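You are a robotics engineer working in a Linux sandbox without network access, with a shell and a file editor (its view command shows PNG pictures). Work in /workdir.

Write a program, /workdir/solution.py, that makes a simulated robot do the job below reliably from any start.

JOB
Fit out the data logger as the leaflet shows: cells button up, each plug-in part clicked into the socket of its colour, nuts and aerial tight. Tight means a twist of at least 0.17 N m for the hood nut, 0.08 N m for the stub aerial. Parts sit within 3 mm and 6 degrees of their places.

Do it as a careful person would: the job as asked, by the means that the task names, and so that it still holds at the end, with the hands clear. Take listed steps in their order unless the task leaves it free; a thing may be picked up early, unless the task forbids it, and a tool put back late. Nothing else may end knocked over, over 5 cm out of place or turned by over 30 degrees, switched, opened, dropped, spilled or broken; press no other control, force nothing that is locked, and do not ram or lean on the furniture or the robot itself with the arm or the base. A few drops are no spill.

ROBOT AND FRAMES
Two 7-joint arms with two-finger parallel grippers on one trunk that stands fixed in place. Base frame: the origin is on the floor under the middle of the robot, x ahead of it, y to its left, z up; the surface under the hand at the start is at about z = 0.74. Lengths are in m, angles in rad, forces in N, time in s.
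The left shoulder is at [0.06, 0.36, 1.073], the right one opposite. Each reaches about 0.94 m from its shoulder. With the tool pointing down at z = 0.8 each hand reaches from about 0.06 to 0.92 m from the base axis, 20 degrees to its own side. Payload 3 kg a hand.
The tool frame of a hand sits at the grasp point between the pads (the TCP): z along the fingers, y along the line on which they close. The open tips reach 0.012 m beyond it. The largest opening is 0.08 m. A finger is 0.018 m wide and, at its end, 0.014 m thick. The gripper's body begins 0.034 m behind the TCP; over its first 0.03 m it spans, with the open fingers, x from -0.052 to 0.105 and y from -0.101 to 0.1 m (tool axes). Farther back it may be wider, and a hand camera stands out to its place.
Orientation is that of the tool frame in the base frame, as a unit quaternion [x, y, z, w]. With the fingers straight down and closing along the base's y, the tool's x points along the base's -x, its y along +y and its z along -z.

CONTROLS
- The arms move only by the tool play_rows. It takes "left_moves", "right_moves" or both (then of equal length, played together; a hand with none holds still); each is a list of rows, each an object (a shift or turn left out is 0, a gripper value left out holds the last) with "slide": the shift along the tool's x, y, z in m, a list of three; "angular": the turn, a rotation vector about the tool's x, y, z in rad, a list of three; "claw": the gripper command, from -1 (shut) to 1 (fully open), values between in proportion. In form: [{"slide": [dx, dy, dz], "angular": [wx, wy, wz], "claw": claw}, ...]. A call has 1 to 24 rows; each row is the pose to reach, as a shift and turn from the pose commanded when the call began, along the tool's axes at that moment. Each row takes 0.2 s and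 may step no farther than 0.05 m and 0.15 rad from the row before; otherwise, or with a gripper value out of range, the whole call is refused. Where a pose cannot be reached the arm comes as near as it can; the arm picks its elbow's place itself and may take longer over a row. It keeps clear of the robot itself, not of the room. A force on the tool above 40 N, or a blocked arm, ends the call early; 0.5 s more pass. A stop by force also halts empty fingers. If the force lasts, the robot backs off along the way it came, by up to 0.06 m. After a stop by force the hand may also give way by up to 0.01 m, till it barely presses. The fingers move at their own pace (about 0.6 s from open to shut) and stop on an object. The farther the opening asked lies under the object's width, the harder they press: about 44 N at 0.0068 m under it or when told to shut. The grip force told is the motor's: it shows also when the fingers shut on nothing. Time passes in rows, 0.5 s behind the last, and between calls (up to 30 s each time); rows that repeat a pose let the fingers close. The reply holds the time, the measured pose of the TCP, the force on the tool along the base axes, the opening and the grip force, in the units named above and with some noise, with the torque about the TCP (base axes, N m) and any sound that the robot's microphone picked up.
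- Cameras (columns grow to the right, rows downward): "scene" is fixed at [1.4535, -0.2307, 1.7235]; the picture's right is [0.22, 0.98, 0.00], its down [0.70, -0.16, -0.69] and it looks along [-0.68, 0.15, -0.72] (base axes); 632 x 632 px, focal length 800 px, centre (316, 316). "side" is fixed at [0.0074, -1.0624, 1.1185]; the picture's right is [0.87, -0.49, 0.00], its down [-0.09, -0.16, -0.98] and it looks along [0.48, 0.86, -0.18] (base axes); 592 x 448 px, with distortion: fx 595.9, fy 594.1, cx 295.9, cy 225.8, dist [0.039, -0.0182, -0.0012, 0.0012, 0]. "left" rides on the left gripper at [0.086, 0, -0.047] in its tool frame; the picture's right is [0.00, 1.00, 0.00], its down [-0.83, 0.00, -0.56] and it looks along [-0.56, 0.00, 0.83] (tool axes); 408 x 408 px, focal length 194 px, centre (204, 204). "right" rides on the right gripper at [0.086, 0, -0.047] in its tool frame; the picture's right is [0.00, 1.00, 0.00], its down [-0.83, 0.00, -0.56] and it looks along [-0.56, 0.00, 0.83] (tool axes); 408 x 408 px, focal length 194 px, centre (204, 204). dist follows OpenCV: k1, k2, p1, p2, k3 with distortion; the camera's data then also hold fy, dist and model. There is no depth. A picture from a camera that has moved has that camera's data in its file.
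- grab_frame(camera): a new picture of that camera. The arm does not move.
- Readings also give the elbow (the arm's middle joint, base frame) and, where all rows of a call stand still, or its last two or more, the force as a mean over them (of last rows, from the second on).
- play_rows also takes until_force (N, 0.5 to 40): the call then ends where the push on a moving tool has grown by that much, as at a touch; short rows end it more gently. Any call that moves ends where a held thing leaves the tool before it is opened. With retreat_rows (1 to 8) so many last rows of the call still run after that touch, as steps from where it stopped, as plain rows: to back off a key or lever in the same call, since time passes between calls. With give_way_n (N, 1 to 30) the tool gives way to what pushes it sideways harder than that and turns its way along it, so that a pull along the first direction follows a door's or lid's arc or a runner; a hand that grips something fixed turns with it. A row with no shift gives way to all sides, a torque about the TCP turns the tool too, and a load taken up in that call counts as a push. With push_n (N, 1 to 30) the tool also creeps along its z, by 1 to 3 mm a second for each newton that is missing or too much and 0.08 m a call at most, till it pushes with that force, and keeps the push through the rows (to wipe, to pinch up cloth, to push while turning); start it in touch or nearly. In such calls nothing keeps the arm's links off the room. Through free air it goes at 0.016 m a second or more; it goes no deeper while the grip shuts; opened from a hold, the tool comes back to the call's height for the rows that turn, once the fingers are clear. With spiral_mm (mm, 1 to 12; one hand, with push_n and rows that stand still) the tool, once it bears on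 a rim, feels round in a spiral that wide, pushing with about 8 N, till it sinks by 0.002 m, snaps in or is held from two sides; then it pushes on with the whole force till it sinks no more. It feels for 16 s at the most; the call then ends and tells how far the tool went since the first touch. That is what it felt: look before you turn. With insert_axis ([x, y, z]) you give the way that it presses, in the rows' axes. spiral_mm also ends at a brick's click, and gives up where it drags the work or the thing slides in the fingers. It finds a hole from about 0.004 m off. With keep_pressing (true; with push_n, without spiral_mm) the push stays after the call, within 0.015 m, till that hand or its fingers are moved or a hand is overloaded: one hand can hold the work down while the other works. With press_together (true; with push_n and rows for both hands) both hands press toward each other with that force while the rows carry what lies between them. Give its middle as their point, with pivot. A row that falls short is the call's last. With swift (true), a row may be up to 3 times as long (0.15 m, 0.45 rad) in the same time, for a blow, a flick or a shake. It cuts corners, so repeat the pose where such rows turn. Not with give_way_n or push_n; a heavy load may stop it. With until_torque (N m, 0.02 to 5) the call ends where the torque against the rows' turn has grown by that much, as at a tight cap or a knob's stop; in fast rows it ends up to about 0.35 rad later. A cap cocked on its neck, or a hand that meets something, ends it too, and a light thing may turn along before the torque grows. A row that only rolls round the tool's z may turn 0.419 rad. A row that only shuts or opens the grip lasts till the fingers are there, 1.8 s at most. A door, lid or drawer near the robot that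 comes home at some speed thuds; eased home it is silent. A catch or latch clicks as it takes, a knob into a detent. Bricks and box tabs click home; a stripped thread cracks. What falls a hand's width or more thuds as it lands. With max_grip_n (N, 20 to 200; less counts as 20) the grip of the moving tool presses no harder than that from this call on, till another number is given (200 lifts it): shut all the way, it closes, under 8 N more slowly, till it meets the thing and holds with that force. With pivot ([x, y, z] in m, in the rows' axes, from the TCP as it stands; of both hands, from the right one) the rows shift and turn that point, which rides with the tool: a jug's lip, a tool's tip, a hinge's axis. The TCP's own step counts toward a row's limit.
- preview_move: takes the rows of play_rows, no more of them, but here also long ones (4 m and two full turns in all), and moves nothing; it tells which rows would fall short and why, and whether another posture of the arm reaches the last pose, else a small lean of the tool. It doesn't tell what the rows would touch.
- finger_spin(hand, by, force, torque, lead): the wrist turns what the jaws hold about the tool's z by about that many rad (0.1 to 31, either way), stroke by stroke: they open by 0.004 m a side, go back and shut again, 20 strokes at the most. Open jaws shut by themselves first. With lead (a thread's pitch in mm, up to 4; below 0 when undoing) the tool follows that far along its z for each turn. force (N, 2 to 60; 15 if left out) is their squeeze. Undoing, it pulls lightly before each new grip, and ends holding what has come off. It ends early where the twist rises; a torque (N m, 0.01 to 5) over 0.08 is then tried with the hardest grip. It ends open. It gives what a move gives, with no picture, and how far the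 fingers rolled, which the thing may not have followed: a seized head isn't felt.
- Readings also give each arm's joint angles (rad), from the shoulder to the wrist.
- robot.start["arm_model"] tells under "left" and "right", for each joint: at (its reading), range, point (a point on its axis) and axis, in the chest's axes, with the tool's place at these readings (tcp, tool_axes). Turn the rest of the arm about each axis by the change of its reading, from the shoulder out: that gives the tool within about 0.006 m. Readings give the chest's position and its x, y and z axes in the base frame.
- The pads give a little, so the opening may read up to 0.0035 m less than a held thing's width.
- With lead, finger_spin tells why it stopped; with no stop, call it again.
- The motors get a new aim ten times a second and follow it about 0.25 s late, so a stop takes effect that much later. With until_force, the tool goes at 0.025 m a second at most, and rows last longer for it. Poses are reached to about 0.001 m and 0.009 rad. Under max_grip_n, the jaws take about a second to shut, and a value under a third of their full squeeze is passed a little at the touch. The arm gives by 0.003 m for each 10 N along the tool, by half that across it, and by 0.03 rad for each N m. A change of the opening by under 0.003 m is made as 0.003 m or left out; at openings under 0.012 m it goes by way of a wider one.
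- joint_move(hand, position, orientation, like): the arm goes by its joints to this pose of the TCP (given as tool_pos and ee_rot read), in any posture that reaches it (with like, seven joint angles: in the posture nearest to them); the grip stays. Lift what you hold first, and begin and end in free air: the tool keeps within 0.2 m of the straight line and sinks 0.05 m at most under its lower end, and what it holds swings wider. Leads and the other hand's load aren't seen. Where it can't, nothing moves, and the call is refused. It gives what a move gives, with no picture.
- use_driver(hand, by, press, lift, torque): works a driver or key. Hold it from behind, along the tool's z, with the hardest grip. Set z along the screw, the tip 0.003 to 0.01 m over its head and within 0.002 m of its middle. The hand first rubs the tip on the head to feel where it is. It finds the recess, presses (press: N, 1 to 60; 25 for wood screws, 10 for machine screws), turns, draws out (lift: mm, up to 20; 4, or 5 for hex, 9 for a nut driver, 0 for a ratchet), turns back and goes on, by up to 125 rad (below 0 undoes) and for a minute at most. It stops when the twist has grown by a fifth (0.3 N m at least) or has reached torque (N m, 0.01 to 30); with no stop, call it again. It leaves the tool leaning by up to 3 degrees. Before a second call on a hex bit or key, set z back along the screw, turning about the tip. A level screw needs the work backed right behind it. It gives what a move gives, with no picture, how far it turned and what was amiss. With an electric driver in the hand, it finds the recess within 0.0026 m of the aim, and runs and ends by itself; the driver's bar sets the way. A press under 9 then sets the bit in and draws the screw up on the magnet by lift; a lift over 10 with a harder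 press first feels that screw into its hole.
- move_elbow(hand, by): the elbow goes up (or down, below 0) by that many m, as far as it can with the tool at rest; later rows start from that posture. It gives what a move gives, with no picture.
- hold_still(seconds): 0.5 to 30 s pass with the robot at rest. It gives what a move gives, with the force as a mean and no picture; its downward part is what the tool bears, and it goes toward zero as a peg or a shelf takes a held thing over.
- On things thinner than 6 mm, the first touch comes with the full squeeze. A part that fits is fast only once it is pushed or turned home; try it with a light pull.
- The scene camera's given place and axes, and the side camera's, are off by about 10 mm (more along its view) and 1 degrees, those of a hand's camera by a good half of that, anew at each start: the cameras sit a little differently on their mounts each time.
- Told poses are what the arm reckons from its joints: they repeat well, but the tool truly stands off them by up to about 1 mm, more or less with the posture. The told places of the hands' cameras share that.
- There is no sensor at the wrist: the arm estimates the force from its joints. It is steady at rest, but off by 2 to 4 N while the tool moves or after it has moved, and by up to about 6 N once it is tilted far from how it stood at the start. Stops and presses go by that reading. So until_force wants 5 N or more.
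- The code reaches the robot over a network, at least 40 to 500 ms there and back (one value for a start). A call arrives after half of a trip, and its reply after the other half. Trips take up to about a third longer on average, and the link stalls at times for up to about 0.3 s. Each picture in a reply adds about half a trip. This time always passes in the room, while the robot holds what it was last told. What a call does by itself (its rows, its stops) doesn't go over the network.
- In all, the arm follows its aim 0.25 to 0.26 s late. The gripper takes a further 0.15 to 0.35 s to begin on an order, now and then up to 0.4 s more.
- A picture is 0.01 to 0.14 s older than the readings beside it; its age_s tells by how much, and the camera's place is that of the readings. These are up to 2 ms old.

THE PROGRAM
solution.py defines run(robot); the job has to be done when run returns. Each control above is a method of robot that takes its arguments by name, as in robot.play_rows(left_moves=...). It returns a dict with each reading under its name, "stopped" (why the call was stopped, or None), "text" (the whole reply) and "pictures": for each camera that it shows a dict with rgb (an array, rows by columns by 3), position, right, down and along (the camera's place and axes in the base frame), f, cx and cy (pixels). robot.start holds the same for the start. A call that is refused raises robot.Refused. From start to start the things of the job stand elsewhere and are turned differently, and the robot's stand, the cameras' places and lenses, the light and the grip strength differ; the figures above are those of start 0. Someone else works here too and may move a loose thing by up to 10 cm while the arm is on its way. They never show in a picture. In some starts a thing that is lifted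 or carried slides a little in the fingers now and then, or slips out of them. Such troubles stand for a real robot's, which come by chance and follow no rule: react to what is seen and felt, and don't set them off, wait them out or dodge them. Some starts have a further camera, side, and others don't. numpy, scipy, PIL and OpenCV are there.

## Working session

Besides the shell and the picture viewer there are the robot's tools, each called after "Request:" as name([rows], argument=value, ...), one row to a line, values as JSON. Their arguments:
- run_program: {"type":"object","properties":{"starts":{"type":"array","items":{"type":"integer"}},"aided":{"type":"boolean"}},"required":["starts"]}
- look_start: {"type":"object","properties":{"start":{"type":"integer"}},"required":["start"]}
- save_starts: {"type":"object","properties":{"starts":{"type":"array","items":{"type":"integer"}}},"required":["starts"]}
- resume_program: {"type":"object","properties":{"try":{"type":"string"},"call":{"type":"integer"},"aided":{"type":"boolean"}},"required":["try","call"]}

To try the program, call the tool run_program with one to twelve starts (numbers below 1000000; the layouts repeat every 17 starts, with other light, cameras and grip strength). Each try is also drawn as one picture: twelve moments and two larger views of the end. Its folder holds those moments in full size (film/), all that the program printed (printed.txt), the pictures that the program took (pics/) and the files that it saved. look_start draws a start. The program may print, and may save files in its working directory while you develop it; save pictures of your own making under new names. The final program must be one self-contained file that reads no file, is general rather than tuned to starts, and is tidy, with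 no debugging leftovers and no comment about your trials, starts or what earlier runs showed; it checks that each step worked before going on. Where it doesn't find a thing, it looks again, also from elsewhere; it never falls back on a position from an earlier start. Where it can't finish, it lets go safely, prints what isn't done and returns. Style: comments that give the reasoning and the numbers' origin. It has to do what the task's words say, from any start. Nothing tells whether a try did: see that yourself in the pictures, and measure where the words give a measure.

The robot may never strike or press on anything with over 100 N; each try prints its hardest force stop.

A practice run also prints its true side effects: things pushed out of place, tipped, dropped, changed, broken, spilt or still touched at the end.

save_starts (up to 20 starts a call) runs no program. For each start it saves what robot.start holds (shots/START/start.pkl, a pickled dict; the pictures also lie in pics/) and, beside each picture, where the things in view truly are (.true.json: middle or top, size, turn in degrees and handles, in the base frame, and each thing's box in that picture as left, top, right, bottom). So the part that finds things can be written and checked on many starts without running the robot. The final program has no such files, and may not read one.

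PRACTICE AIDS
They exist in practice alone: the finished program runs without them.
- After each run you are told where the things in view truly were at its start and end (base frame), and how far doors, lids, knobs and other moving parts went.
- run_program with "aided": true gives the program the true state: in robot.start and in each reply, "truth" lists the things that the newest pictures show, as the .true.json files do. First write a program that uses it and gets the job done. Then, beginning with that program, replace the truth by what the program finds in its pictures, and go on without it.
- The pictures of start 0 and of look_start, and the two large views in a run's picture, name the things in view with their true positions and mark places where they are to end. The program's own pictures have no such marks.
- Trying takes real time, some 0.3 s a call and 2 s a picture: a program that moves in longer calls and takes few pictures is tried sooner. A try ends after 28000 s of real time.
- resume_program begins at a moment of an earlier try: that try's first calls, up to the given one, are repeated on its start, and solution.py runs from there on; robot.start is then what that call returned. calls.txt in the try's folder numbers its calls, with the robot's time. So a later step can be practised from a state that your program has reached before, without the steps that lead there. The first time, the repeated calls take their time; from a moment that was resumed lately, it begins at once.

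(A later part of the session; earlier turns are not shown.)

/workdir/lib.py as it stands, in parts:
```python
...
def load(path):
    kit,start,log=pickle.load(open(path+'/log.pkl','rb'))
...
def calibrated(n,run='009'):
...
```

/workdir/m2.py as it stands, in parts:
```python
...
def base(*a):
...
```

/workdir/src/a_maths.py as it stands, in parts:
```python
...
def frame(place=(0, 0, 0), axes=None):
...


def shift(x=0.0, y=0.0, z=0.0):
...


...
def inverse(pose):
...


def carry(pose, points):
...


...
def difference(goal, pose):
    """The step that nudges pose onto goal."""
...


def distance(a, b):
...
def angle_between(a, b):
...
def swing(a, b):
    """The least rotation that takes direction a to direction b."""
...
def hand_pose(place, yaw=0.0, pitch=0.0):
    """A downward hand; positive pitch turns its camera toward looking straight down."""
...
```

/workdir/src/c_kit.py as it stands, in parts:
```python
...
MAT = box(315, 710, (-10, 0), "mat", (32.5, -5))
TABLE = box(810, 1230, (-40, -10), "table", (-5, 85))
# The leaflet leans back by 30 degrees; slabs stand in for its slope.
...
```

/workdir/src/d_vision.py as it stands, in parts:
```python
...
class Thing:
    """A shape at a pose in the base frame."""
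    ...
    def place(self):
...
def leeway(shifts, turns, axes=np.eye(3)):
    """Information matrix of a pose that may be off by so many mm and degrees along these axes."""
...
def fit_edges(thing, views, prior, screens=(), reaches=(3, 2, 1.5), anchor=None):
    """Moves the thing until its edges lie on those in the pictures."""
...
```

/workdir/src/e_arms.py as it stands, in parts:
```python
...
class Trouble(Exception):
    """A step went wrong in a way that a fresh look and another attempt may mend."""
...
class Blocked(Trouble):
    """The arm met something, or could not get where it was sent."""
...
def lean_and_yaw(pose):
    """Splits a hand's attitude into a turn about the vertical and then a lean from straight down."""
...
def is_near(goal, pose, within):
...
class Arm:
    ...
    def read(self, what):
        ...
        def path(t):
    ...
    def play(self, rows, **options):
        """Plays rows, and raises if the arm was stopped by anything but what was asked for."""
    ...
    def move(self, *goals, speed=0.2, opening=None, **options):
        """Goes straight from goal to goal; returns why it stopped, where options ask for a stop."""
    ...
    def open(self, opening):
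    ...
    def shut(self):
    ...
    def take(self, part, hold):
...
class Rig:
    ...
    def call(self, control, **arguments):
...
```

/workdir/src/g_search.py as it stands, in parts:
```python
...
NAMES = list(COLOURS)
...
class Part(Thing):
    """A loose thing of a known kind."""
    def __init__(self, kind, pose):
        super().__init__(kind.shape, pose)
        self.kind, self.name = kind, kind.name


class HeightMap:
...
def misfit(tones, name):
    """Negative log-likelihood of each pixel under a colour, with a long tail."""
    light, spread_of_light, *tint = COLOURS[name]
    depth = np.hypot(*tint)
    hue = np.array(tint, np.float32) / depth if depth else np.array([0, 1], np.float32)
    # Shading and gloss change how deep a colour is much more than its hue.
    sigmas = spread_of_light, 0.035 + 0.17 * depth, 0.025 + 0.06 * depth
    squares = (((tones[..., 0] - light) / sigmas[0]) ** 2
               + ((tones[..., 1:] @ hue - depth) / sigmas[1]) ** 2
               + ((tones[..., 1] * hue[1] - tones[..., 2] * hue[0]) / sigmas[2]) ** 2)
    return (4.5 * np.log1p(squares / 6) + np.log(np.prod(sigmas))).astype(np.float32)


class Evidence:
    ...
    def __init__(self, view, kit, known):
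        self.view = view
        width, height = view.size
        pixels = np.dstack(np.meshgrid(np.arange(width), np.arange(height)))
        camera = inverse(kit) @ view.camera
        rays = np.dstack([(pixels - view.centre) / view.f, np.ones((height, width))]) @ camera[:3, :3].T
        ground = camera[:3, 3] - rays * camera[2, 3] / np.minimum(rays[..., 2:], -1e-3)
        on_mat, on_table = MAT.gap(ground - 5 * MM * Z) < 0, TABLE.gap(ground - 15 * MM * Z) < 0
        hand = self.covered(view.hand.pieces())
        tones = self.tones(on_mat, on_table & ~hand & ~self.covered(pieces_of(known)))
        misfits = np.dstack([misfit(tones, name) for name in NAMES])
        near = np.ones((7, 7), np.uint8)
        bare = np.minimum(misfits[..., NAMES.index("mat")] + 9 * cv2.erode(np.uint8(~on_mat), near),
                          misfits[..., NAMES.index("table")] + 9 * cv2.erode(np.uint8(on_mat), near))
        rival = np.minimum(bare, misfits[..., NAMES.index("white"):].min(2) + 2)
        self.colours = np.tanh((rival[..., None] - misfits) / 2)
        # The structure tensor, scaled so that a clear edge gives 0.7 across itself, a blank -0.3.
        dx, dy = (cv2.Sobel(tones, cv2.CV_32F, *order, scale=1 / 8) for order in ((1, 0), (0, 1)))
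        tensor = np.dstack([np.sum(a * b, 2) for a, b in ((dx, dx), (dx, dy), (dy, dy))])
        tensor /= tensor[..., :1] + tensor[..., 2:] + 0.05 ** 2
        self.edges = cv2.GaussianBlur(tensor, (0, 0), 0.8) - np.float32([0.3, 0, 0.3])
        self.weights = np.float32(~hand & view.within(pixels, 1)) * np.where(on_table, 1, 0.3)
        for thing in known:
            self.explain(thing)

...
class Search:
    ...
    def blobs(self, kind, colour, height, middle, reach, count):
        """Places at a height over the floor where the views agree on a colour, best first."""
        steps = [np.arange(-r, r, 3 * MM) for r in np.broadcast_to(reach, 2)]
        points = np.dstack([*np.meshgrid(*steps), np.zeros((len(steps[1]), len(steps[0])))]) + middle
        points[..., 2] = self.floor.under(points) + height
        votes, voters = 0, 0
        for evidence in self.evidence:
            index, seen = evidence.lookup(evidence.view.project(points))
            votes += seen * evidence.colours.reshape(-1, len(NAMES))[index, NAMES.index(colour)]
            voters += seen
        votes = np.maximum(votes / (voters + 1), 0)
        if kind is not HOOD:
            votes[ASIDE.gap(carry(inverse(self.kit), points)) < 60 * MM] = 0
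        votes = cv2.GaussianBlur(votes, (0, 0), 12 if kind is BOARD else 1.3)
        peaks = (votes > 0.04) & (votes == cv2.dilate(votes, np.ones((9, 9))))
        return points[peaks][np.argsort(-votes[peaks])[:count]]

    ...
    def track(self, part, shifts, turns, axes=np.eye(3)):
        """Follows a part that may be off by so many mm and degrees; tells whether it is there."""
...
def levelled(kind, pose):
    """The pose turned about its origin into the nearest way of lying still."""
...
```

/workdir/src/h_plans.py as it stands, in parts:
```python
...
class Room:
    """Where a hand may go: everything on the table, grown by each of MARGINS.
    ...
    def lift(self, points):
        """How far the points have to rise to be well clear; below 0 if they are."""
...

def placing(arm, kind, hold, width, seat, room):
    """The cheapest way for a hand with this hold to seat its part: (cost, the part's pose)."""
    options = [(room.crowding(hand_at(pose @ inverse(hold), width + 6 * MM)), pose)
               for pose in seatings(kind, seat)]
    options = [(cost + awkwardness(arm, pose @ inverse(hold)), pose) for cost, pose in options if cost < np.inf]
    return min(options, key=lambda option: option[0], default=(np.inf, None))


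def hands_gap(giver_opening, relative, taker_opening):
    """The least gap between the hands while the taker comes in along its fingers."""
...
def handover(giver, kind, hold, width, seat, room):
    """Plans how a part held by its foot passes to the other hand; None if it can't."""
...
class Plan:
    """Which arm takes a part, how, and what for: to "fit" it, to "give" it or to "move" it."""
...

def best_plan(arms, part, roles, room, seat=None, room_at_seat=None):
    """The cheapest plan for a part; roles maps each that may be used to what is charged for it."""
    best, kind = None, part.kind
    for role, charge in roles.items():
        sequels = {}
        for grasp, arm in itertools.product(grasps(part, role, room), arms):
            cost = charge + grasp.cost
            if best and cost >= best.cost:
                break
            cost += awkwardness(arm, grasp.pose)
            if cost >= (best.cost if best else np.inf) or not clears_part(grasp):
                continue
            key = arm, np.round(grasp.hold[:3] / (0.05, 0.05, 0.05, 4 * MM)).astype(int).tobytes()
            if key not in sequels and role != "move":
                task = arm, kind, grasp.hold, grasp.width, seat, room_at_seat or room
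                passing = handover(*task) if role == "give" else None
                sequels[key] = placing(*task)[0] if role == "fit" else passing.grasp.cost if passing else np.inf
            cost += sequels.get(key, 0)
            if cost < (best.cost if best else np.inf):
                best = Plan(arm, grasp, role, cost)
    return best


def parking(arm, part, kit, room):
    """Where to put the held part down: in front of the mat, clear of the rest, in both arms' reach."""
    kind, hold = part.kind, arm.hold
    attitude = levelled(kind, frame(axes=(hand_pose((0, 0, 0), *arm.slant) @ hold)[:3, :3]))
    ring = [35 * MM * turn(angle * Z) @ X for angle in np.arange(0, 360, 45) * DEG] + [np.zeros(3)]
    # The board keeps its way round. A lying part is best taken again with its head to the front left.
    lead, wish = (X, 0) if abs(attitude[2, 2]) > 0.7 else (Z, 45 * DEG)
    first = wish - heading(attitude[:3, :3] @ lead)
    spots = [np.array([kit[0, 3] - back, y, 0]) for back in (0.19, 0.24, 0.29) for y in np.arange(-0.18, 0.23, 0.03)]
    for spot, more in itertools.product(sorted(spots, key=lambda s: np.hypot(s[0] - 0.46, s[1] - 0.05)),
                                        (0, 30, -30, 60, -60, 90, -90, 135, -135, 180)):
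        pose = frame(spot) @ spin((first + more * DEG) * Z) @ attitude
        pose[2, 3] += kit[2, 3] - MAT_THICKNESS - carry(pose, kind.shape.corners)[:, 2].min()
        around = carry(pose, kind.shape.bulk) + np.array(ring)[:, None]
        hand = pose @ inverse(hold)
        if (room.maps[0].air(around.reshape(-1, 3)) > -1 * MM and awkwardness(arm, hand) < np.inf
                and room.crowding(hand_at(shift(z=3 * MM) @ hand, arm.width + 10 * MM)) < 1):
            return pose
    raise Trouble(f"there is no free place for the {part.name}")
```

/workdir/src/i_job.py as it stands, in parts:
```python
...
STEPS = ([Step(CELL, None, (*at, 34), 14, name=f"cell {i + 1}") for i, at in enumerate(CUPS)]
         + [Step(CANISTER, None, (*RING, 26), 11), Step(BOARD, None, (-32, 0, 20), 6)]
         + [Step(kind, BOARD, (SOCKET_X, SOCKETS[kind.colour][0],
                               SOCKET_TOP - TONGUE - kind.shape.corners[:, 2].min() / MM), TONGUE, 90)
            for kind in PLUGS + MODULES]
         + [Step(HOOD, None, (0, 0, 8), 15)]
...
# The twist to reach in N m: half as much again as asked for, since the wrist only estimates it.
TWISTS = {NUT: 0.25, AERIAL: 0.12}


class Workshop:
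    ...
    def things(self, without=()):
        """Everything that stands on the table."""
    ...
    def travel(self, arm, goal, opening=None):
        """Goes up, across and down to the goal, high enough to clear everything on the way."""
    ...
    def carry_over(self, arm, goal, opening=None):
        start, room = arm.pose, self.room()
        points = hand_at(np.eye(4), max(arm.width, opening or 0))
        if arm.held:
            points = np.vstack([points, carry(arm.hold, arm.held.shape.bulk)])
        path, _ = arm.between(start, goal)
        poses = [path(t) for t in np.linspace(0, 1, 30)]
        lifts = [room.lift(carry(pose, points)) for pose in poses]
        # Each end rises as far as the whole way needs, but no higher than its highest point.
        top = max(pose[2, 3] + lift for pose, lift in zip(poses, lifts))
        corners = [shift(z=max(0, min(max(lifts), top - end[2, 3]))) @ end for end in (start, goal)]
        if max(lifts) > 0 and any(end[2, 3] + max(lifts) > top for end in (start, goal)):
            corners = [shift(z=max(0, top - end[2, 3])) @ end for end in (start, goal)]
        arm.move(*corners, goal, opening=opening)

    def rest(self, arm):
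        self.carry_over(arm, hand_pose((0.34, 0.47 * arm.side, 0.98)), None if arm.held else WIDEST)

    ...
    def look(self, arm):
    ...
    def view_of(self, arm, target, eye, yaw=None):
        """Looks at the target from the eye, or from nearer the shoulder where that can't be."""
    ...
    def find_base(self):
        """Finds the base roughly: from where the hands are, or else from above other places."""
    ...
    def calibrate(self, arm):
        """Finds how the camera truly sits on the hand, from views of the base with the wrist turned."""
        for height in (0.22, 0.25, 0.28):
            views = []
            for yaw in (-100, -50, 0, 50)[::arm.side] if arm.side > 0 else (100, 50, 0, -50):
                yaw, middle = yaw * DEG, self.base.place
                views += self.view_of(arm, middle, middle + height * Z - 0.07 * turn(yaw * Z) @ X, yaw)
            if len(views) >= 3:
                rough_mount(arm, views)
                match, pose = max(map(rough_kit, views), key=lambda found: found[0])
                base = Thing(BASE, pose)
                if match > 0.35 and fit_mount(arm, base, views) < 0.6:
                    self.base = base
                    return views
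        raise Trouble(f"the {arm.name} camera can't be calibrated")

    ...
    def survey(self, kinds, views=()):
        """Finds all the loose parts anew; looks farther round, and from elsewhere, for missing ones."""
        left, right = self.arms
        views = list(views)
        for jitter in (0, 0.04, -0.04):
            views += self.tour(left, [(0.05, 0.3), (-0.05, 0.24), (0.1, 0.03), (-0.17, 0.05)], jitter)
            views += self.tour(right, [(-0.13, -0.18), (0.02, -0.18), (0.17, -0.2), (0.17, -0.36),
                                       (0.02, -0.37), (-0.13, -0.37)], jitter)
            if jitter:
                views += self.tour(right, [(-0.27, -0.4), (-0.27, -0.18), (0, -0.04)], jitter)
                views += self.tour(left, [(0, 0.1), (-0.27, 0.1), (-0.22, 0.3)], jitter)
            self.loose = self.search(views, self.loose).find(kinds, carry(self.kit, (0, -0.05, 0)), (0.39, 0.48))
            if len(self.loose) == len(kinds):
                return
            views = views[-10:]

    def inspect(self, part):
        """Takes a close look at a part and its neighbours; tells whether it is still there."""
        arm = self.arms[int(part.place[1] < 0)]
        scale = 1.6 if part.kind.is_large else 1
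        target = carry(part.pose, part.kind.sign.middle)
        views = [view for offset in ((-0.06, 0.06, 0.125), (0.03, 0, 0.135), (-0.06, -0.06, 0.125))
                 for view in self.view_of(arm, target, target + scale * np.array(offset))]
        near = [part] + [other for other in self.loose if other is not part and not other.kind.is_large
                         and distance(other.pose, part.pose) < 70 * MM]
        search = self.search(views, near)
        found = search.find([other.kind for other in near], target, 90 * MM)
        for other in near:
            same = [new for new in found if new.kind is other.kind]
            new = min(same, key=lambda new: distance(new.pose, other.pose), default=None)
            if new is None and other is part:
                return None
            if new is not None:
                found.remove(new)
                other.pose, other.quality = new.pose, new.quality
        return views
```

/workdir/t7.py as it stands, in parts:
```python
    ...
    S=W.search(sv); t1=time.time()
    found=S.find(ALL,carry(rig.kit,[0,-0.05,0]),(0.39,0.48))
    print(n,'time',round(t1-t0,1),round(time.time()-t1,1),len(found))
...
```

View /workdir/v/a.png

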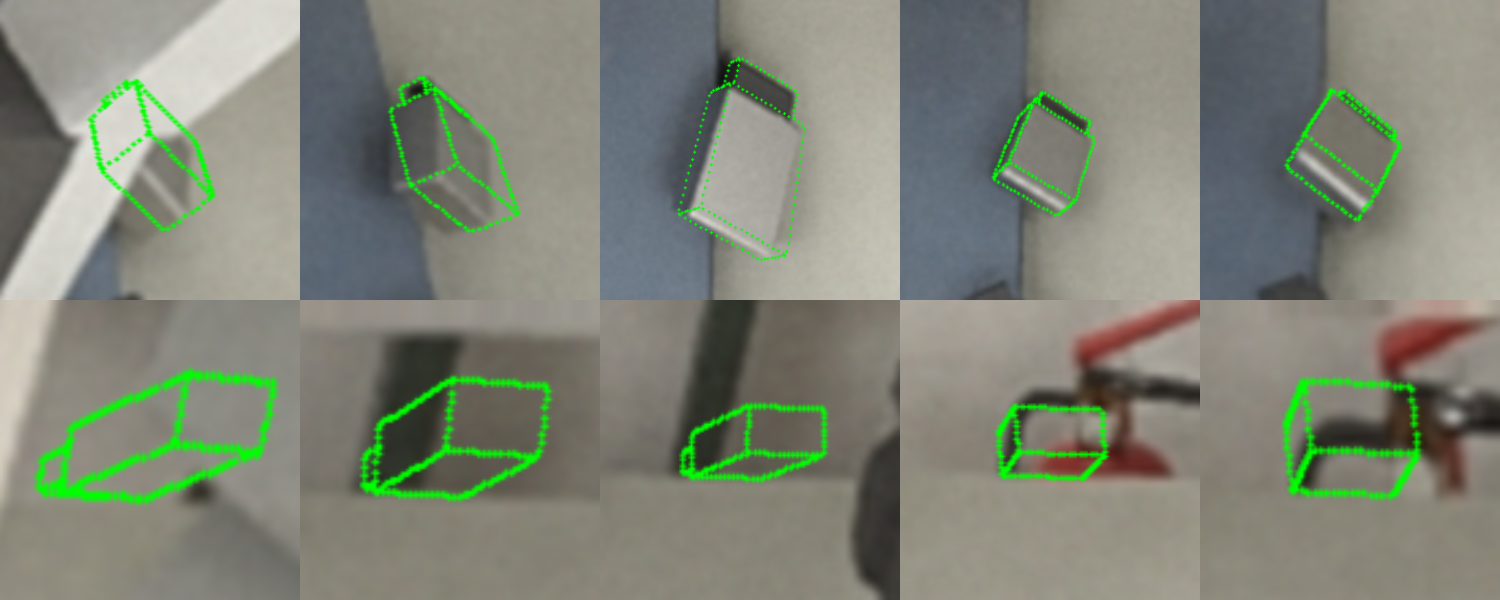

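```bash
cd /workdir; python - <<'E'
s=open('src/g_search.py').read()
s=s.replace('''    """Negative log-likelihood of each pixel under a colour, with a long tail."""''','''    """Negative log-likelihood of each pixel under a colour: its own share, and the colour's breadth."""''')
s=s.replace("    return (4.5 * np.log1p(squares / 6) + np.log(np.prod(sigmas))).astype(np.float32)","    return 4.5 * np.log1p(squares / 6).astype(np.float32), np.log(np.prod(sigmas))")
s=s.replace('''        misfits = np.dstack([misfit(tones, name) for name in NAMES])
''','''        own, breadths = zip(*(misfit(tones, name) for name in NAMES))
        misfits = np.dstack(own) + np.float32(breadths)
''')
s=s.replace('''        self.colours = np.tanh((rival[..., None] - misfits) / 2)
''','''        # A pixel that suits a colour well says little against it, even if it suits the table better.
        self.colours = np.tanh(np.maximum(rival[..., None] - misfits, -0.7 * np.dstack(own)) / 2)
''')
s=s.replace("votes = np.maximum(votes / (voters + 1), 0)","votes = np.maximum(votes / (voters + 1.5), 0)")
open('src/g_search.py','w').write(s)
s=open('src/c_kit.py').read()
s=s.replace('TABLE = box(810, 1230, (-40, -10), "table", (-5, 85))','TABLE = box(740, 1230, (-40, -10), "table", (-40, 85))')
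open('src/c_kit.py','w').write(s)
E
sed -i 's/\[0,-0.05,0\]),(0.39,0.48)/[-0.04,-0.04,0]),(0.34,0.47)/' t7.py; sed -i 's/carry(self.kit, (0, -0.05, 0)), (0.39, 0.48)/carry(self.kit, (-0.04, -0.04, 0)), (0.34, 0.47)/' src/i_job.py
(python t7.py 2 4 7 | cut -c1-110 | grep -v -e board -e hood > v/o1 &  python t7.py 9 11 14 | cut -c1-110| grep -v -e board -e hood > v/o2; wait); cat v/o1 v/o2; python tr.py | head -30
```

```text
2 time 2.0 37.3 17
    aerial   [ 768.64 -198.69  759.23] tilt 96 0.37
4 time 1.8 37.2 17
    aerial   [ 651.93 -261.91  759.91] tilt 96 0.48
    white pl [ 0.45 -0.56  0.23] tilt 0/0 dyaw 2 0.29
7 time 1.6 32.5 17
    aerial   [ 701.32 -382.92  759.62] tilt 96 0.41
9 time 2.0 35.4 17
    aerial   [ 626.33 -292.84  758.95] tilt 96 0.44
11 time 2.2 33.3 17
    aerial   [ 704.26 -190.5   782.92] tilt 0 0.46
    radio mo [ 0.09 -2.71  2.66] tilt 61/79 dyaw -1 0.24
14 time 1.6 32.1 17
    aerial   [ 771.73 -223.26  760.14] tilt 96 0.33
0: fuse(422,-151,746,y101,t90) boar(757,90,768,y-90,t0) cani(718,-266,768,y144,t0) nut(628,-123,760,y-1,t0) nut(660,-165,760,y41,t0) cell(758,-58,775,y-147,t0) cell(636,-75,775,y53,t0) cell(842,-219,753,y-106,t90) cell(820,-239,765,y60,t0) hood(645,355,797,y0,t0) modu(589,-264,756,y-16,t90) modu(642,-252,756,y122,t90) plug(504,-233,756,y-149,t90) plug(563,-91,756,y73,t90) plug(472,-103,749,y100,t59) plug(518,-137,756,y14,t90) 
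1: fuse(465,-142,746,y17,t90) boar(757,90,768,y-90,t0) cani(681,-144,768,y91,t0) nut(734,-90,760,y-63,t0) nut(643,-232,760,y148,t0) cell(702,250,775,y-5,t0) cell(783,-42,775,y-134,t0) cell(848,-168,765,y-34,t0) cell(677,-286,765,y-130,t0) hood(645,355,797,y0,t0) modu(497,-288,746,y-57,t90) modu(671,-93,756,y-72,t90) plug(594,-318,746,y123,t90) plug(515,-83,756,y109,t90) plug(551,-149,756,y15,t90) plug(472,-99,746,y-26,t90) 
2: fuse(462,-196,746,y-179,t90) boar(807,90,768,y-90,t0) cani(734,-143,768,y155,t0) nut(780,-252,760,y-18,t0) nut(697,-215,760,y-158,t0) cell(815,-75,775,y-90,t0) cell(815,-130,775,y-90,t0) cell(886,-162,765,y-160,t0) cell(875,-283,765,y30,t0) hood(700,327,797,y5,t0) modu(519,-238,746,y-39,t90) modu(692,-118,756,y-13,t90) plug(598,-336,746,y-6,t90) plug(549,-173,756,y153,t90) plug(634,-86,756,y-113,t90) plug(587,-88,756,y-180,t90) 
3: fuse(412,-289,746,y-21,t90) boar(757,-10,768,y-90,t0) cani(673,-350,768,y107,t0) nut(667,-223,760,y78,t0) nut(650,-295,760,y-84,t0) cell(786,-158,775,y-178,t0) cell(639,-179,775,y-116,t0) cell(859,-288,765,y-99,t0) cell(791,-362,775,y86,t0) hood(645,255,797,y0,t0) modu(620,-365,756,y-125,t90) modu(717,-355,756,y102,t90) plug(499,-357,756,y-2,t90) plug(548,-181,756,y-134,t90) plug(414,-215,746,y-107,t90) plug(488,-208,756,y-144,t90) 
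4: fuse(543,-89,756,y-179,t90) boar(757,90,768,y-90,t0) cani(679,-196,768,y-114,t0) nut(692,-102,760,y-137,t0) nut(720,-227,760,y-179,t0) cell(785,-135,775,y-104,t0) cell(632,-74,775,y67,t0) cell(765,-185,775,y-90,t0) cell(802,-261,775,y-88,t0) hood(705,398,796,y-2,t4) modu(568,-294,746,y143,t90) modu(697,-152,756,y-63,t90) plug(504,-221,756,y-12,t90) plug(558,-129,756,y100,t90) plug(590,-120,763,y-90,t0) plug(468,-114,746,y-48,t90) 
5: fuse(563,-101,756,y-45,t90) boar(757,90,768,y-90,t0) cani(705,-240,768,y-90,t0) nut(640,-206,760,y148,t0) nut(643,-118,760,y0,t0) cell(783,-39,775,y-149,t0) cell(765,-130,775,y-90,t0) cell(855,-188,765,y63,t0) cell(747,-206,775,y76,t0) hood(661,358,797,y-6,t0) modu(389,-252,746,y168,t90) modu(711,-101,756,y106,t90) plug(647,-285,746,y-78,t90) plug(507,-182,756,y-139,t90) plug(579,-181,756,y85,t90) plug(466,-112,746,y-7,t90) 
6: fuse(518,-276,751,y-107,t180) boar(807,-10,768,y-90,t0) cani(778,-229,768,y5,t0) nut(688,-202,760,y-36,t0) nut(700,-324,760,y101,t0) cell(838,-153,775,y-40,t0) cell(815,-230,775,y-90,t0) cell(889,-272,765,y-61,t0) cell(778,-384,765,y-12,t0) hood(695,255,797,y0,t0) modu(452,-403,746,y-125,t90) modu(732,-200,756,y96,t90) plug(651,-352,756,y-55,t90) plug(536,-230,756,y46,t90) plug(634,-177,756,y-141,t90) plug(540,-196,756,y158,t90) 
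7: fuse(589,-229,756,y-82,t90) boar(757,-60,768,y-90,t0) cani(723,-453,750,y-178,t90) nut(707,-264,760,y-143,t0) nut(663,-259,760,y159,t0) cell(775,-210,775,y92,t0) cell(766,-261,775,y-76,t0) cell(755,-321,775,y-6,t0) cell(670,-458,753,y3,t90) hood(645,205,797,y0,t0) modu(461,-426,746,y136,t90) modu(653,-352,756,y-78,t90) plug(554,-381,756,y-67,t90) plug(524,-239,756,y12,t90) plug(552,-272,756,y167,t90) plug(571,-309,756,y158,t90) 
8: fuse(547,-177,756,y47,t90) boar(757,-10,768,y-90,t0) cani(633,-325,768,y120,t0) nut(644,-244,760,y45,t0) nut(705,-240,760,y-90,t0) cell(793,-181,775,y-109,t0) cell(765,-230,775,y-90,t0) cell(820,-262,765,y-32,t0) cell(808,-406,753,y-173,t90) hood(645,255,797,y0,t0) modu(615,-421,746,y-10,t90) modu(648,-207,756,y7,t90) plug(442,-308,746,y21,t90) plug(388,-201,746,y150,t90) plug(590,-220,763,y-90,t0) plug(500,-293,756,y19,t90) 
9: fuse(489,-218,756,y89,t90) boar(757,40,768,y-90,t0) cani(727,-344,750,y176,t90) nut(667,-211,760,y-96,t0) nut(737,-229,760,y-71,t0) cell(765,-125,775,y-90,t0) cell(765,-180,775,y-90,t0) cell(820,-237,765,y-91,t0) cell(777,-316,775,y152,t0) hood(639,365,797,y-179,t0) modu(511,-341,749,y156,t90) modu(669,-148,756,y67,t90) plug(604,-385,746,y-100,t90) plug(567,-135,756,y26,t90) plug(500,-147,756,y-132,t90) plug(408,-218,746,y19,t90) 
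10: fuse(558,-88,756,y0,t90) boar(807,90,768,y-90,t0) cani(773,-245,768,y86,t0) nut(714,-265,760,y167,t0) nut(732,-181,760,y30,t0) cell(801,-49,775,y-1,t0) cell(736,-69,775,y-79,t0) cell(874,-165,765,y-134,t0) cell(844,-312,753,y-8,t90) hood(685,322,797,y175,t0) modu(611,-281,746,y-72,t90) modu(681,-119,756,y-35,t90) plug(518,-279,746,y45,t90) plug(540,-165,756,y-91,t90) plug(640,-120,763,y-90,t0) plug(615,-117,756,y-81,t90) 
11: fuse(510,-77,756,y70,t90) boar(757,90,768,y-90,t0) cani(719,-144,768,y-74,t0) nut(705,-85,760,y-90,t0) nut(667,-98,760,y80,t0) cell(761,-39,775,y65,t0) cell(765,-130,775,y-90,t0) cell(846,-175,765,y-135,t0) cell(802,-284,765,y70,t0) hood(674,389,797,y-3,t0) modu(567,-267,756,y-64,t90) modu(628,-277,753,y-115,t79) plug(401,-222,746,y64,t90) plug(561,-137,756,y-173,t90) plug(544,-96,756,y-103,t90) plug(507,-110,756,y-174,t90) 
12: fuse(467,-140,746,y-174,t90) boar(857,40,768,y-90,t0) cani(758,-165,768,y-74,t0) nut(804,-252,760,y50,t0) nut(793,-298,760,y-121,t0) cell(790,-117,775,y175,t0) cell(865,-180,775,y-90,t0) cell(846,-238,775,y2,t0) cell(880,-307,775,y-87,t0) hood(745,305,797,y0,t0) modu(656,-386,746,y-106,t90) modu(741,-250,756,y-15,t90) plug(618,-280,756,y93,t90) plug(664,-134,756,y49,t90) plug(663,-176,756,y58,t90) plug(497,-179,746,y72,t90) 
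13: fuse(517,-181,746,y65,t90) boar(807,-10,768,y-90,t0) cani(762,-365,768,y-176,t0) nut(690,-415,750,y47,t180) nut(756,-275,760,y-21,t0) cell(780,-183,775,y153,t0) cell(677,-173,775,y171,t0) cell(880,-269,765,y124,t0) cell(822,-387,765,y72,t0) hood(695,255,797,y0,t0) modu(439,-360,746,y64,t90) modu(700,-325,756,y140,t90) plug(601,-435,746,y18,t90) plug(570,-195,756,y160,t90) plug(635,-178,756,y-168,t90) plug(460,-179,746,y86,t90) 
14: fuse(538,-218,746,y-99,t90) boar(857,40,768,y-90,t0) cani(785,-289,768,y-150,t0) nut(827,-304,760,y-56,t0) nut(741,-172,760,y-25,t0) cell(878,-104,775,y-65,t0) cell(817,-91,775,y5,t0) cell(852,-228,775,y-26,t0) cell(940,-335,753,y81,t90) hood(745,305,797,y0,t0) modu(667,-276,756,y171,t90) modu(739,-287,756,y-4,t90) plug(695,-305,756,y23,t90) plug(600,-216,756,y-90,t90) plug(663,-203,756,y106,t90) plug(589,-174,756,y100,t90) 
15: fuse(393,-96,746,y-3,t90) boar(807,90,768,y-90,t0) cani(688,-196,768,y-118,t0) nut(755,-85,760,y-90,t0) nut(742,-165,760,y90,t0) cell(803,-53,775,y-162,t0) cell(815,-130,775,y-90,t0) cell(897,-201,753,y78,t90) cell(741,-289,765,y90,t0) hood(695,355,797,y0,t0) modu(615,-216,756,y-86,t90) modu(681,-276,754,y-27,t110) plug(506,-335,746,y-171,t90) plug(599,-181,756,y5,t90) plug(569,-170,756,y3,t90) plug(465,-82,746,y-16,t90) 
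16: fuse(487,-230,756,y115,t90) boar(757,-10,768,y-90,t0) cani(726,-254,768,y134,t0) nut(705,-185,760,y-90,t0) nut(647,-331,760,y33,t0) cell(718,129,775,y-87,t0) cell(648,-180,775,y121,t0) cell(832,-256,765,y166,t0) cell(784,-387,765,y86,t0) hood(645,255,797,y0,t0) modu(535,-344,756,y-22,t90) modu(674,-227,756,y-75,t90) plug(607,-357,756,y-141,t90) plug(488,-187,756,y-36,t90) plug(519,-238,756,y60,t90) plug(417,-179,746,y81,t90) 
{'blade fuse': {((0.013, 0.012, 0.022), ('name', 'centre', 'size', 'yaw', 'tilt', 'foot_top_z')), ((0.013, 0.012, 0.022), ('name', 'centre', 'size', 'yaw', 'tilt', 'foot_top_z', 'box'))}, 'circuit board': {((0.194, 0.05, 0.011), ('name', 'centre', 'size', 'yaw', 'tilt', 'foot_top_z', 'box'))}, 'desiccant canister': {((0.02, 0.02, 0.036), ('name', 'centre', 'size', 'yaw', 'tilt', 'foot_top_z', 'box')), ((0.02, 0.02, 0.036), ('name', 'centre', 'size', 'yaw', 'tilt', 'foot_top_z'))}, 'hood nut': {((0.023, 0.023, 0.02), ('name', 'centre', 'size', 'yaw', 'tilt', 'foot_top_z')), ((0.023, 0.023, 0.02), ('name', 'centre', 'size', 'yaw', 'tilt', 'foot_top_z', 'box'))}, 'lithium cell': {((0.026, 0.026, 0.05), ('name', 'centre', 'size', 'yaw', 'tilt', 'foot_top_z', 'box')), ((0.026, 0.026, 0.05), ('name', 'centre', 'size', 'yaw', 'tilt', 'foot_top_z'))}, 'logger hood': {((0.26, 0.144, 0.094), ('name', 'centre', 'size', 'yaw', 'tilt', 'foot_top_z', 'box'))}, 'memory module': {((0.019, 0.012, 0.032), ('name', 'centre', 'size', 'yaw', 'tilt', 'foot_top_z', 'box')), ((0.019, 0.012, 0.032), ('name', 'centre', 'size', 'yaw', 'tilt', 'foot_top_z'))}, 'radio module': {((0.025, 0.012, 0.036), ('name', 'centre', 'size', 'yaw', 'tilt', 'foot_top_z', 'box')), ((0.025, 0.012, 0.036), ('name', 'centre', 'size', 'yaw', 'tilt', 'foot_top_z'))}, 'terminal plug': {((0.016,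 0.012, 0.025), ('name', 'centre', 'size', 'yaw', 'tilt', 'foot_top_z', 'box')), ((0.016, 0.012, 0.025), ('name', 'centre', 'size', 'yaw', 'tilt', 'foot_top_z'))}}
```

```bash
cd /workdir; python - <<'E'
s=open('src/i_job.py').read()
a=s.index('        poses = [path(t) for t in np.linspace(0, 1, 30)]'); b=s.index('    def rest(self')
s=s[:a]+'''        poses = [path(t) for t in np.linspace(0, 1, 40)]
        lifts = np.array([room.lift(carry(pose, points)) for pose in poses])
        top = np.max(lifts + [pose[2, 3] for pose in poses])
        corners = [shift(z=max(0, top - end[2, 3])) @ end for end in (start, goal) if lifts.max() > 0]
        arm.move(*corners, goal, opening=opening)

'''+s[b:]
s=s.replace("for yaw in (-100, -50, 0, 50)[::arm.side] if arm.side > 0 else (100, 50, 0, -50):\n                yaw, middle = yaw * DEG, self.base.place","for yaw in np.array([-100, -50, 50, 0]) * DEG * arm.side:\n                middle = self.base.place")
s=s.replace('''        """Takes a close look at a part and its neighbours; tells whether it is still there."""''','''        """Takes a close look at a part and its neighbours; gives the views."""''')
s=s.replace('''            if new is None and other is part:
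                return None
''','''            if new is None and other is part:
                raise Trouble(f"the {part.name} is not where it was")
''')
s+='''

class Job(Workshop):
    """Carries out the steps."""

    def __init__(self, robot):
        super().__init__(robot)
        self.todo = list(STEPS)

    def run(self):
        self.find_base()
        self.survey([step.kind for step in self.todo],
                    [view for arm in self.arms for view in self.calibrate(arm)])
        self.persist(self.secure_board)
        self.finish()

    def finish(self):
        while self.todo:
            self.persist(self.advance)
            self.todo.pop(0)

    def persist(self, action):
        """Repeats an action until it is through, with a fresh look after every trouble."""
        shaken = False
        for _ in range(12):
            try:
                if shaken:
                    shaken = self.recover()
                if action():
                    return
            except Trouble as trouble:
                print(f"{self.todo[0].name}: {trouble}")
                shaken = True
        raise Trouble("too many attempts have failed")

    def recover(self):
        """Empties the hands and finds the loose parts again."""
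        self.let_go()
        self.survey([step.kind for step in self.todo])

    def let_go(self):
        for arm in self.arms:
            if arm.held and arm.width < arm.held_width - 3 * MM:
                arm.held = None
            if arm.held:
                self.park(arm)

    def seat_of(self, step):
        host = next((part for part in self.fitted if part.kind is step.host), self.base)
        return host, host.pose @ step.seat

    def candidates(self, kind):
        parts = [part for part in self.loose if part.kind is kind]
        if not parts:
            raise Trouble(f"no {kind.name} is to be seen")
        return parts

    def secure_board(self):
        """Brings the board nearer if, once the cells stand in the way, no hand could take it."""
        board = self.candidates(BOARD)[0]
        *before, step = STEPS[:[step.kind for step in STEPS].index(BOARD) + 1]
        gone = [part for part in self.loose if part.kind in (CELL, CANISTER, BOARD)]
        room = Room(self.kit, self.things(gone) + [Part(s.kind, self.kit @ s.seat) for s in before])
        plan = best_plan(self.arms, board, {"fit": 0}, room, self.kit @ step.seat)
        if plan is None or plan.grasp.cost > 3.5:
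            self.fetch(board)
            return False
        return True

    def advance(self):
        """Works on the next step; tells whether its part is fitted now."""
        step = self.todo[0]
        strays = [part for part in self.loose
                  if BASE.solids[0].gap(carry(inverse(self.kit), part.place) * (1, 1, 0)) < 10 * MM]
        if strays:
            part = strays[0]
        else:
            parts = self.candidates(step.kind)
            part = parts[0] if len(parts) == 1 else min(parts, key=lambda p: self.plan(p, step).cost)
        arm = self.fetch(part, step if part.kind is step.kind else None)
        if arm:
            self.fit(arm, step)
        return bool(arm)

    # ------------------------------------------------------------ taking parts

    def plan(self, part, step, without=()):
        """The cheapest plan to fit a part in a step, or, failing that, to move it to a better place."""
        roles = {"fit": 0, "give": 0, "move": 4 + 4 * part.moves} if step else {"move": 0}
        seat = step and self.seat_of(step)[1]
        plan = best_plan(self.arms, part, roles, self.room([part, *without]), seat)
        return plan or Plan(None, None, None, np.inf)

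    def in_the_way(self, part, step, cost):
        """The neighbour that had best be moved first, if any."""
        near = sorted((other for other in self.loose if other is not part and not other.moves
                       and not other.kind.is_large and distance(other.pose, part.pose) < 0.13),
                      key=lambda other: distance(other.pose, part.pose))[:6]
        options = [(self.plan(other, None).cost + 4, other) for other in near]
        totals = [effort + self.plan(part, step, [other]).cost if effort < cost else np.inf
                  for effort, other in options]
        if min(totals, default=np.inf) < cost:
            return near[np.argmin(totals)]
        return next((other for effort, other in options if effort < np.inf == cost), None)

    def fetch(self, part, step=None):
        """Gives the arm that holds the part ready to fit; None where a part was only moved."""
        views = self.inspect(part)
        plan = self.plan(part, step)
        neighbour = self.in_the_way(part, step, plan.cost) if plan.cost > 7 else None
        if neighbour:
            views, plan = self.inspect(neighbour), self.plan(neighbour, None)
        if plan.arm is None:
            raise Trouble(f"no hand can get at the {part.name}")
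        self.pick(plan.arm, plan.grasp, views)
        if plan.role == "move":
            self.park(plan.arm)
            return None
        return self.hand_over(plan.arm, step) if plan.role == "give" else plan.arm

    def pick(self, arm, grasp, views):
        part = grasp.part
        on_part = inverse(part.pose) @ grasp.pose
        room = self.room([part])
        self.travel(arm, shift(z=40 * MM) @ grasp.pose, grasp.opening)
        # A last look shows whether someone has moved the part, and this posture's own small error.
        last, before = self.look(arm), part.pose
        search = self.search([last], [part])
        if not search.track(part, (2, 2, 0.4), (0.1, 0.1, 3)) or distance(part.pose, before) > 4 * MM:
            part.pose = before
            if self.doubted is None or distance(self.doubted, before) > 3 * MM:
                self.doubted = before
                raise Trouble(f"the {part.name} seems to have moved")
        else:
            fit_edges(part, [*views, last], leeway((2, 2, 0.3), (0.1, 0.1, 3)), search.known, (1.5,))
        goal = part.pose @ on_part
        goal[2, 3] = grasp.pose[2, 3]
        # The arm's own error is the same along one line, so the second move takes it out.
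        arm.move(shift(z=22 * MM) @ goal, speed=0.06)
        if arm.move(goal, until_force=TOUCH):
            if arm.pose[2, 3] > goal[2, 3] + 2.5 * MM:
                raise Blocked(f"the fingers met something above the {part.name}")
        self.close_on(arm, grasp)
        self.loose.remove(part)
        arm.take(part, grasp.hold @ shift(0, 0, 0))
        arm.move(shift(z=25 * MM) @ arm.pose, speed=0.06)

    def close_on(self, arm, grasp):
        arm.shut()
        # The pads give, and a round part sinks into their groove.
        if not -4 * MM < arm.width - grasp.width < 3 * MM:
            width = arm.width
            arm.open(grasp.opening)
            raise Trouble(f"the fingers closed to {width / MM:.0f} mm, not {grasp.width / MM:.0f} mm")

    def check_hold(self, arm, views, also=()):
        """Measures how the part sits in the fingers, where it may have slid or swivelled."""
        part, tool = arm.held, arm.pose
        search = self.search(views, also=also)
        for swivel in (3 if part.kind.is_large else 8, 0.3):
            part.pose = tool @ arm.hold
            search.track(part, (1.5, 0.2, 3), (0.3, swivel, 0.3), tool[:3, :3])
            hold = inverse(tool) @ part.pose
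            if np.linalg.norm(difference(hold, arm.hold)[3:]) > (1.5 if part.kind.is_large else 5) * DEG:
                break
        arm.hold = hold

    def hand_over(self, giver, step):
        """Passes a part held by its foot to the other hand, which takes it by its head."""
        part, taker = giver.held, self.rig.other(giver)
        plan = handover(giver, part.kind, giver.hold, giver.width, self.seat_of(step)[1], self.room())
        if plan is None:
            raise Trouble(f"the {part.name} can't be handed over as it is held")
        grasp = plan.grasp
        self.travel(giver, plan.offer)
        ready = grasp.pose @ shift(z=-45 * MM)
        self.carry_over(taker, shift(y=taker.side * 0.09) @ ready, grasp.opening)
        taker.move(ready)
        try:
            views = [self.look(giver), self.look(taker)]
            offered = giver.pose @ giver.hold
            self.check_hold(giver, views, [view.hand for view in views])
            goal = giver.pose @ giver.hold @ inverse(grasp.hold)
            if hands_gap(giver.width, inverse(giver.pose) @ goal, grasp.opening) < 1 * MM:
                raise Trouble(f"the {part.name} has slid too far to be handed over")
            taker.move(goal @ shift(z=-22 * MM), speed=0.06)
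            if taker.move(goal, until_force=TOUCH) and not is_near(goal, taker.pose, 2.5 * MM):
                raise Blocked("the hands met")
            self.close_on(taker, grasp)
            giver.open(giver.width + 18 * MM)
            taker.take(part, grasp.hold)
        finally:
            taker.move(taker.pose @ shift(z=-50 * MM), speed=0.1)
            giver.move(shift(y=giver.side * 0.1) @ giver.pose)
        return taker

    def park(self, arm):
        """Puts the held part down on a free place."""
        part = arm.held
        self.travel(arm, shift(z=30 * MM) @ parking(arm, part, self.kit, self.room()) @ inverse(arm.hold))
        self.check_hold(arm, [self.look(arm)])
        goal = parking(arm, part, self.kit, self.room()) @ inverse(arm.hold)
        self.travel(arm, shift(z=12 * MM) @ goal)
        arm.move(shift(z=-3 * MM) @ goal, until_force=TOUCH)
        part.pose, part.moves = arm.pose @ arm.hold, part.moves + 1
        self.release(arm)
        self.loose.append(part)

    def release(self, arm):
        arm.open(arm.width + 10 * MM)
        arm.move(shift(z=40 * MM) @ arm.pose, speed=0.08)

    # ------------------------------------------------------------ fitting parts

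    def fit(self, arm, step):
        part, (host, seat) = arm.held, self.seat_of(step)
        _, pose = placing(arm, part.kind, arm.hold, arm.width, seat, self.room())
        if pose is None:
            raise Trouble(f"the hand has no room to fit the {part.name}")
        self.travel(arm, shift(z=step.entry + 16 * MM) @ pose @ inverse(arm.hold))
        view = self.look(arm)
        self.check_hold(arm, [view])
        # Seen from this very posture, the host is off by the same millimetre as the hand.
        seen = Thing(host.shape, host.pose)
        fit_edges(seen, [view], leeway((1, 1, 0.3), (0.05, 0.05, 0.4)), [part, *self.things([host])])
        pose = seen.pose @ inverse(host.pose) @ pose
        goal = pose @ inverse(arm.hold)
        arm.move(shift(z=step.entry + 6 * MM) @ goal, speed=0.04)
        arm.move(shift(z=-1 * MM) @ goal, until_force=TOUCH)
        self.press(arm, step, pose)
        part.pose = arm.pose @ arm.hold
        if part.kind in TWISTS:
            self.tighten(arm, part)
        self.release(arm)
        self.confirm(arm, part, step, pose)

    def press(self, arm, step, seat):
        """Feels for the hole if the part stands on its rim, and pushes the part home."""
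        kind = step.kind
        height = (arm.pose @ arm.hold)[2, 3] - seat[2, 3]
        down = (-arm.pose[2, :3]).tolist()
        force = 10 if kind in TWISTS else 15 if kind.is_large else 28
        if height > step.entry - 3 * MM:
            arm.play([{}] * 8, push_n=force, spiral_mm=4, insert_axis=down)
        elif kind not in TWISTS:
            arm.play([{}] * 12, push_n=force, insert_axis=down)

    def tighten(self, arm, part):
        """Turns a nut or the aerial until the twist rises, and once more to see that it stays."""
        arm.held, stops = None, 0
        for _ in range(6):
            reply = self.rig.call("finger_spin", hand=arm.name, by=31, force=20,
                                  torque=TWISTS[part.kind], lead=1.0)
            stops = stops + 1 if "torque asked" in (reply["stopped"] or "") else 0
            if stops == 2:
                part.pose = frame((arm.pose @ arm.hold)[:3, 3], part.pose[:3, :3])
                return
        self.release(arm)
        raise Trouble(f"the {part.name} doesn't get tight")

    def confirm(self, arm, part, step, seat):
        """Looks whether the part sits in its seat, and books it as fitted if so."""
        views = [self.look(arm)]
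        if part.kind.is_large:
            middle = carry(seat, part.kind.sign.middle)
            for side in (1, -1):
                views += self.view_of(arm, middle, middle + (-0.08, side * 0.06, 0.19))
        part.pose = frame((*seat[:2, 3], max(seat[2, 3], part.place[2])), seat[:3, :3])
        turns = (1, 1, 1) if part.kind.is_large else (2, 2, 1)
        there = self.search(views).track(part, (1, 1, 3), turns)
        off, tilt = distance(part.pose, seat), angle_between(part.pose[:3, 2], seat[:3, 2])
        if not there or off > 2.5 * MM or tilt > 5 * DEG:
            raise Trouble(f"the {part.name} doesn't sit in its place")
        if part.kind.is_large:
            part.pose = frame((*part.place[:2], seat[2, 3]), swing(part.pose[:3, 2], Z) @ part.pose[:3, :3])
        self.fitted.append(part)


def run(robot):
    job = Job(robot)
    try:
        job.run()
    except (Trouble, robot.Refused) as trouble:
        print(f"Giving up, as {trouble}. Not done: {', '.join(step.name for step in job.todo)}.")
    for action in (job.let_go, *(lambda arm=arm: job.rest(arm) for arm in job.arms)):
        try:
            if job.base:
                action()
        except (Trouble, robot.Refused) as trouble:
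            print(f"While clearing the hands: {trouble}")
'''
s=s.replace("arm.take(part, grasp.hold @ shift(0, 0, 0))","arm.take(part, grasp.hold)")
s=s.replace("        self.todo = list(STEPS)\n","        self.todo = list(STEPS)\n        self.doubted = None   # where a last look lately failed to see a part\n")
s=s.replace("TWISTS = {NUT: 0.25, AERIAL: 0.12}\n","TWISTS = {NUT: 0.25, AERIAL: 0.12}\nTOUCH = 8   # N; the force reading wanders by up to 6 N\n")
open('src/i_job.py','w').write(s)
s=open('src/g_search.py').read()
s=s.replace("        self.kind, self.name = kind, kind.name\n","        self.kind, self.name = kind, kind.name\n        self.moves = 0   # how often it has been put down elsewhere\n")
open('src/g_search.py','w').write(s)
s=open('src/h_plans.py').read()
s=s.replace('''    attitude = levelled(kind, frame(axes=(hand_pose((0, 0, 0), *arm.slant) @ hold)[:3, :3]))
''','''    attitude = levelled(kind, frame(axes=(arm.pose @ hold)[:3, :3]))
''')
s=s.replace("def best_plan(arms, part, roles, room, seat=None, room_at_seat=None):","def best_plan(arms, part, roles, room, seat):").replace("seat, room_at_seat or room","seat, room")
open('src/h_plans.py','w').write(s)
E
cat > t9.py <<'E'
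from lib import *
ALL=[s.kind for s in STEPS]
def desc(p):
    if p.arm is None: return 'NONE'
    g=p.grasp; l,y=lean_and_yaw(g.pose)
    return f'{p.arm.name[0]} {p.role:4} cost {p.cost:.1f}/{g.cost:.1f} yaw {y/DEG:.0f} lean {np.linalg.norm(l)/DEG:.0f} w {g.width*1000:.0f}/{g.opening*1000:.0f} z {g.pose[2,3]:.4f}'
for n in map(int,sys.argv[1:]):
    kit,rig,vs=calibrated(n)
    J=Job(rig.robot); J.base=Thing(BASE,rig.kit)
    J.loose=[Part(ALL[i],p) for i,p in pickle.load(open(f'v/found{n}.pkl','rb'))]
    print('start',n)
    for step in STEPS:
        t0=time.time()
        plans=[(J.plan(p,step),p) for p in J.candidates(step.kind)]
        plan,part=min(plans,key=lambda x:x[0].cost)
        nb=J.in_the_way(part,step,plan.cost) if plan.cost>7 else None
        print(f'  {step.name[:10]:10}',desc(plan),nb.name if nb else '',f'{time.time()-t0:.1f}s')
        J.loose.remove(part); part.pose=J.seat_of(step)[1]; J.fitted.append(part)
E
python t9.py 4 14
```

```text
start 4
  cell 1     l fit  cost 0.2/0.0 yaw -62 lean 0 w 26/35 z 0.7956  4.1s
  cell 2     r fit  cost 0.5/0.0 yaw 41 lean 0 w 26/35 z 0.7966  2.7s
  cell 3     r fit  cost 0.3/0.0 yaw 43 lean 0 w 26/35 z 0.7965  1.4s
  cell 4     r fit  cost 0.0/0.0 yaw 26 lean 0 w 26/35 z 0.7966  0.4s
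  desiccant  r fit  cost 0.1/0.0 yaw 58 lean 0 w 20/29 z 0.7863  0.7s
  circuit bo NONE  0.5s
  blue plug  NONE fuse 1.1s
  white plug r move cost 5.8/1.6 yaw 2 lean 15 w 16/25 z 0.7727  0.1s
  yellow plu r move cost 5.2/1.1 yaw 10 lean 0 w 16/25 z 0.7637  0.1s
  red plug   r move cost 4.9/0.8 yaw -13 lean 0 w 25/34 z 0.7641  0.1s
  radio modu r give cost 4.2/2.0 yaw -153 lean 0 w 20/29 z 0.7635  0.4s
  memory mod r give cost 2.1/0.3 yaw 54 lean 0 w 14/27 z 0.7538  0.3s
  fuse       r move cost 4.4/0.3 yaw 91 lean 0 w 13/22 z 0.7632  0.1s
  hood       NONE  0.0s
  nut 1      l fit  cost 0.9/0.0 yaw 155 lean 0 w 24/33 z 0.7700  0.8s
  nut 2      r fit  cost 0.0/0.0 yaw 32 lean 0 w 24/33 z 0.7712  0.3s
  aerial     r give cost 1.5/0.0 yaw 2 lean 0 w 16/24 z 0.7637  1.8s
start 14
  cell 1     r give cost 3.6/1.7 yaw 171 lean 40 w 26/35 z 0.7577  4.3s
  cell 2     r move cost 4.5/0.5 yaw 34 lean 15 w 26/35 z 0.7899  3.5s
  cell 3     r move cost 4.5/0.5 yaw 31 lean 15 w 26/35 z 0.7901  2.3s
  cell 4     r move cost 5.1/0.8 yaw 21 lean 25 w 26/35 z 0.7897  1.1s
  desiccant  r fit  cost 0.1/0.0 yaw -3 lean 0 w 20/29 z 0.7854  0.6s
  circuit bo NONE  0.4s
  blue plug  r give cost 2.5/0.6 yaw 10 lean 0 w 11/24 z 0.7636  0.7s
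  white plug r move cost 5.2/1.1 yaw 15 lean 0 w 16/25 z 0.7637  0.1s
  yellow plu r give cost 2.8/0.6 yaw 179 lean 0 w 11/24 z 0.7640  0.2s
  red plug   r move cost 5.5/1.3 yaw -68 lean 0 w 16/25 z 0.7639  0.1s
  radio modu r move cost 4.4/0.3 yaw 85 lean 0 w 25/34 z 0.7638  0.1s
  memory mod r give cost 3.9/2.0 yaw 83 lean 0 w 14/27 z 0.7651  0.2s
  fuse       r give cost 2.6/0.3 yaw 170 lean 0 w 8/21 z 0.7537  0.3s
  hood       l fit  cost 0.2/0.0 yaw 0 lean 0 w 24/33 z 0.8304  0.0s
  nut 1      r move cost 4.0/0.0 yaw 25 lean 0 w 24/33 z 0.7677  1.2s
  nut 2      r fit  cost 0.1/0.0 yaw 65 lean 0 w 24/33 z 0.7701  0.4s
  aerial     r move cost 4.8/0.6 yaw -29 lean 0 w 67/76 z 0.7656  0.1s
```

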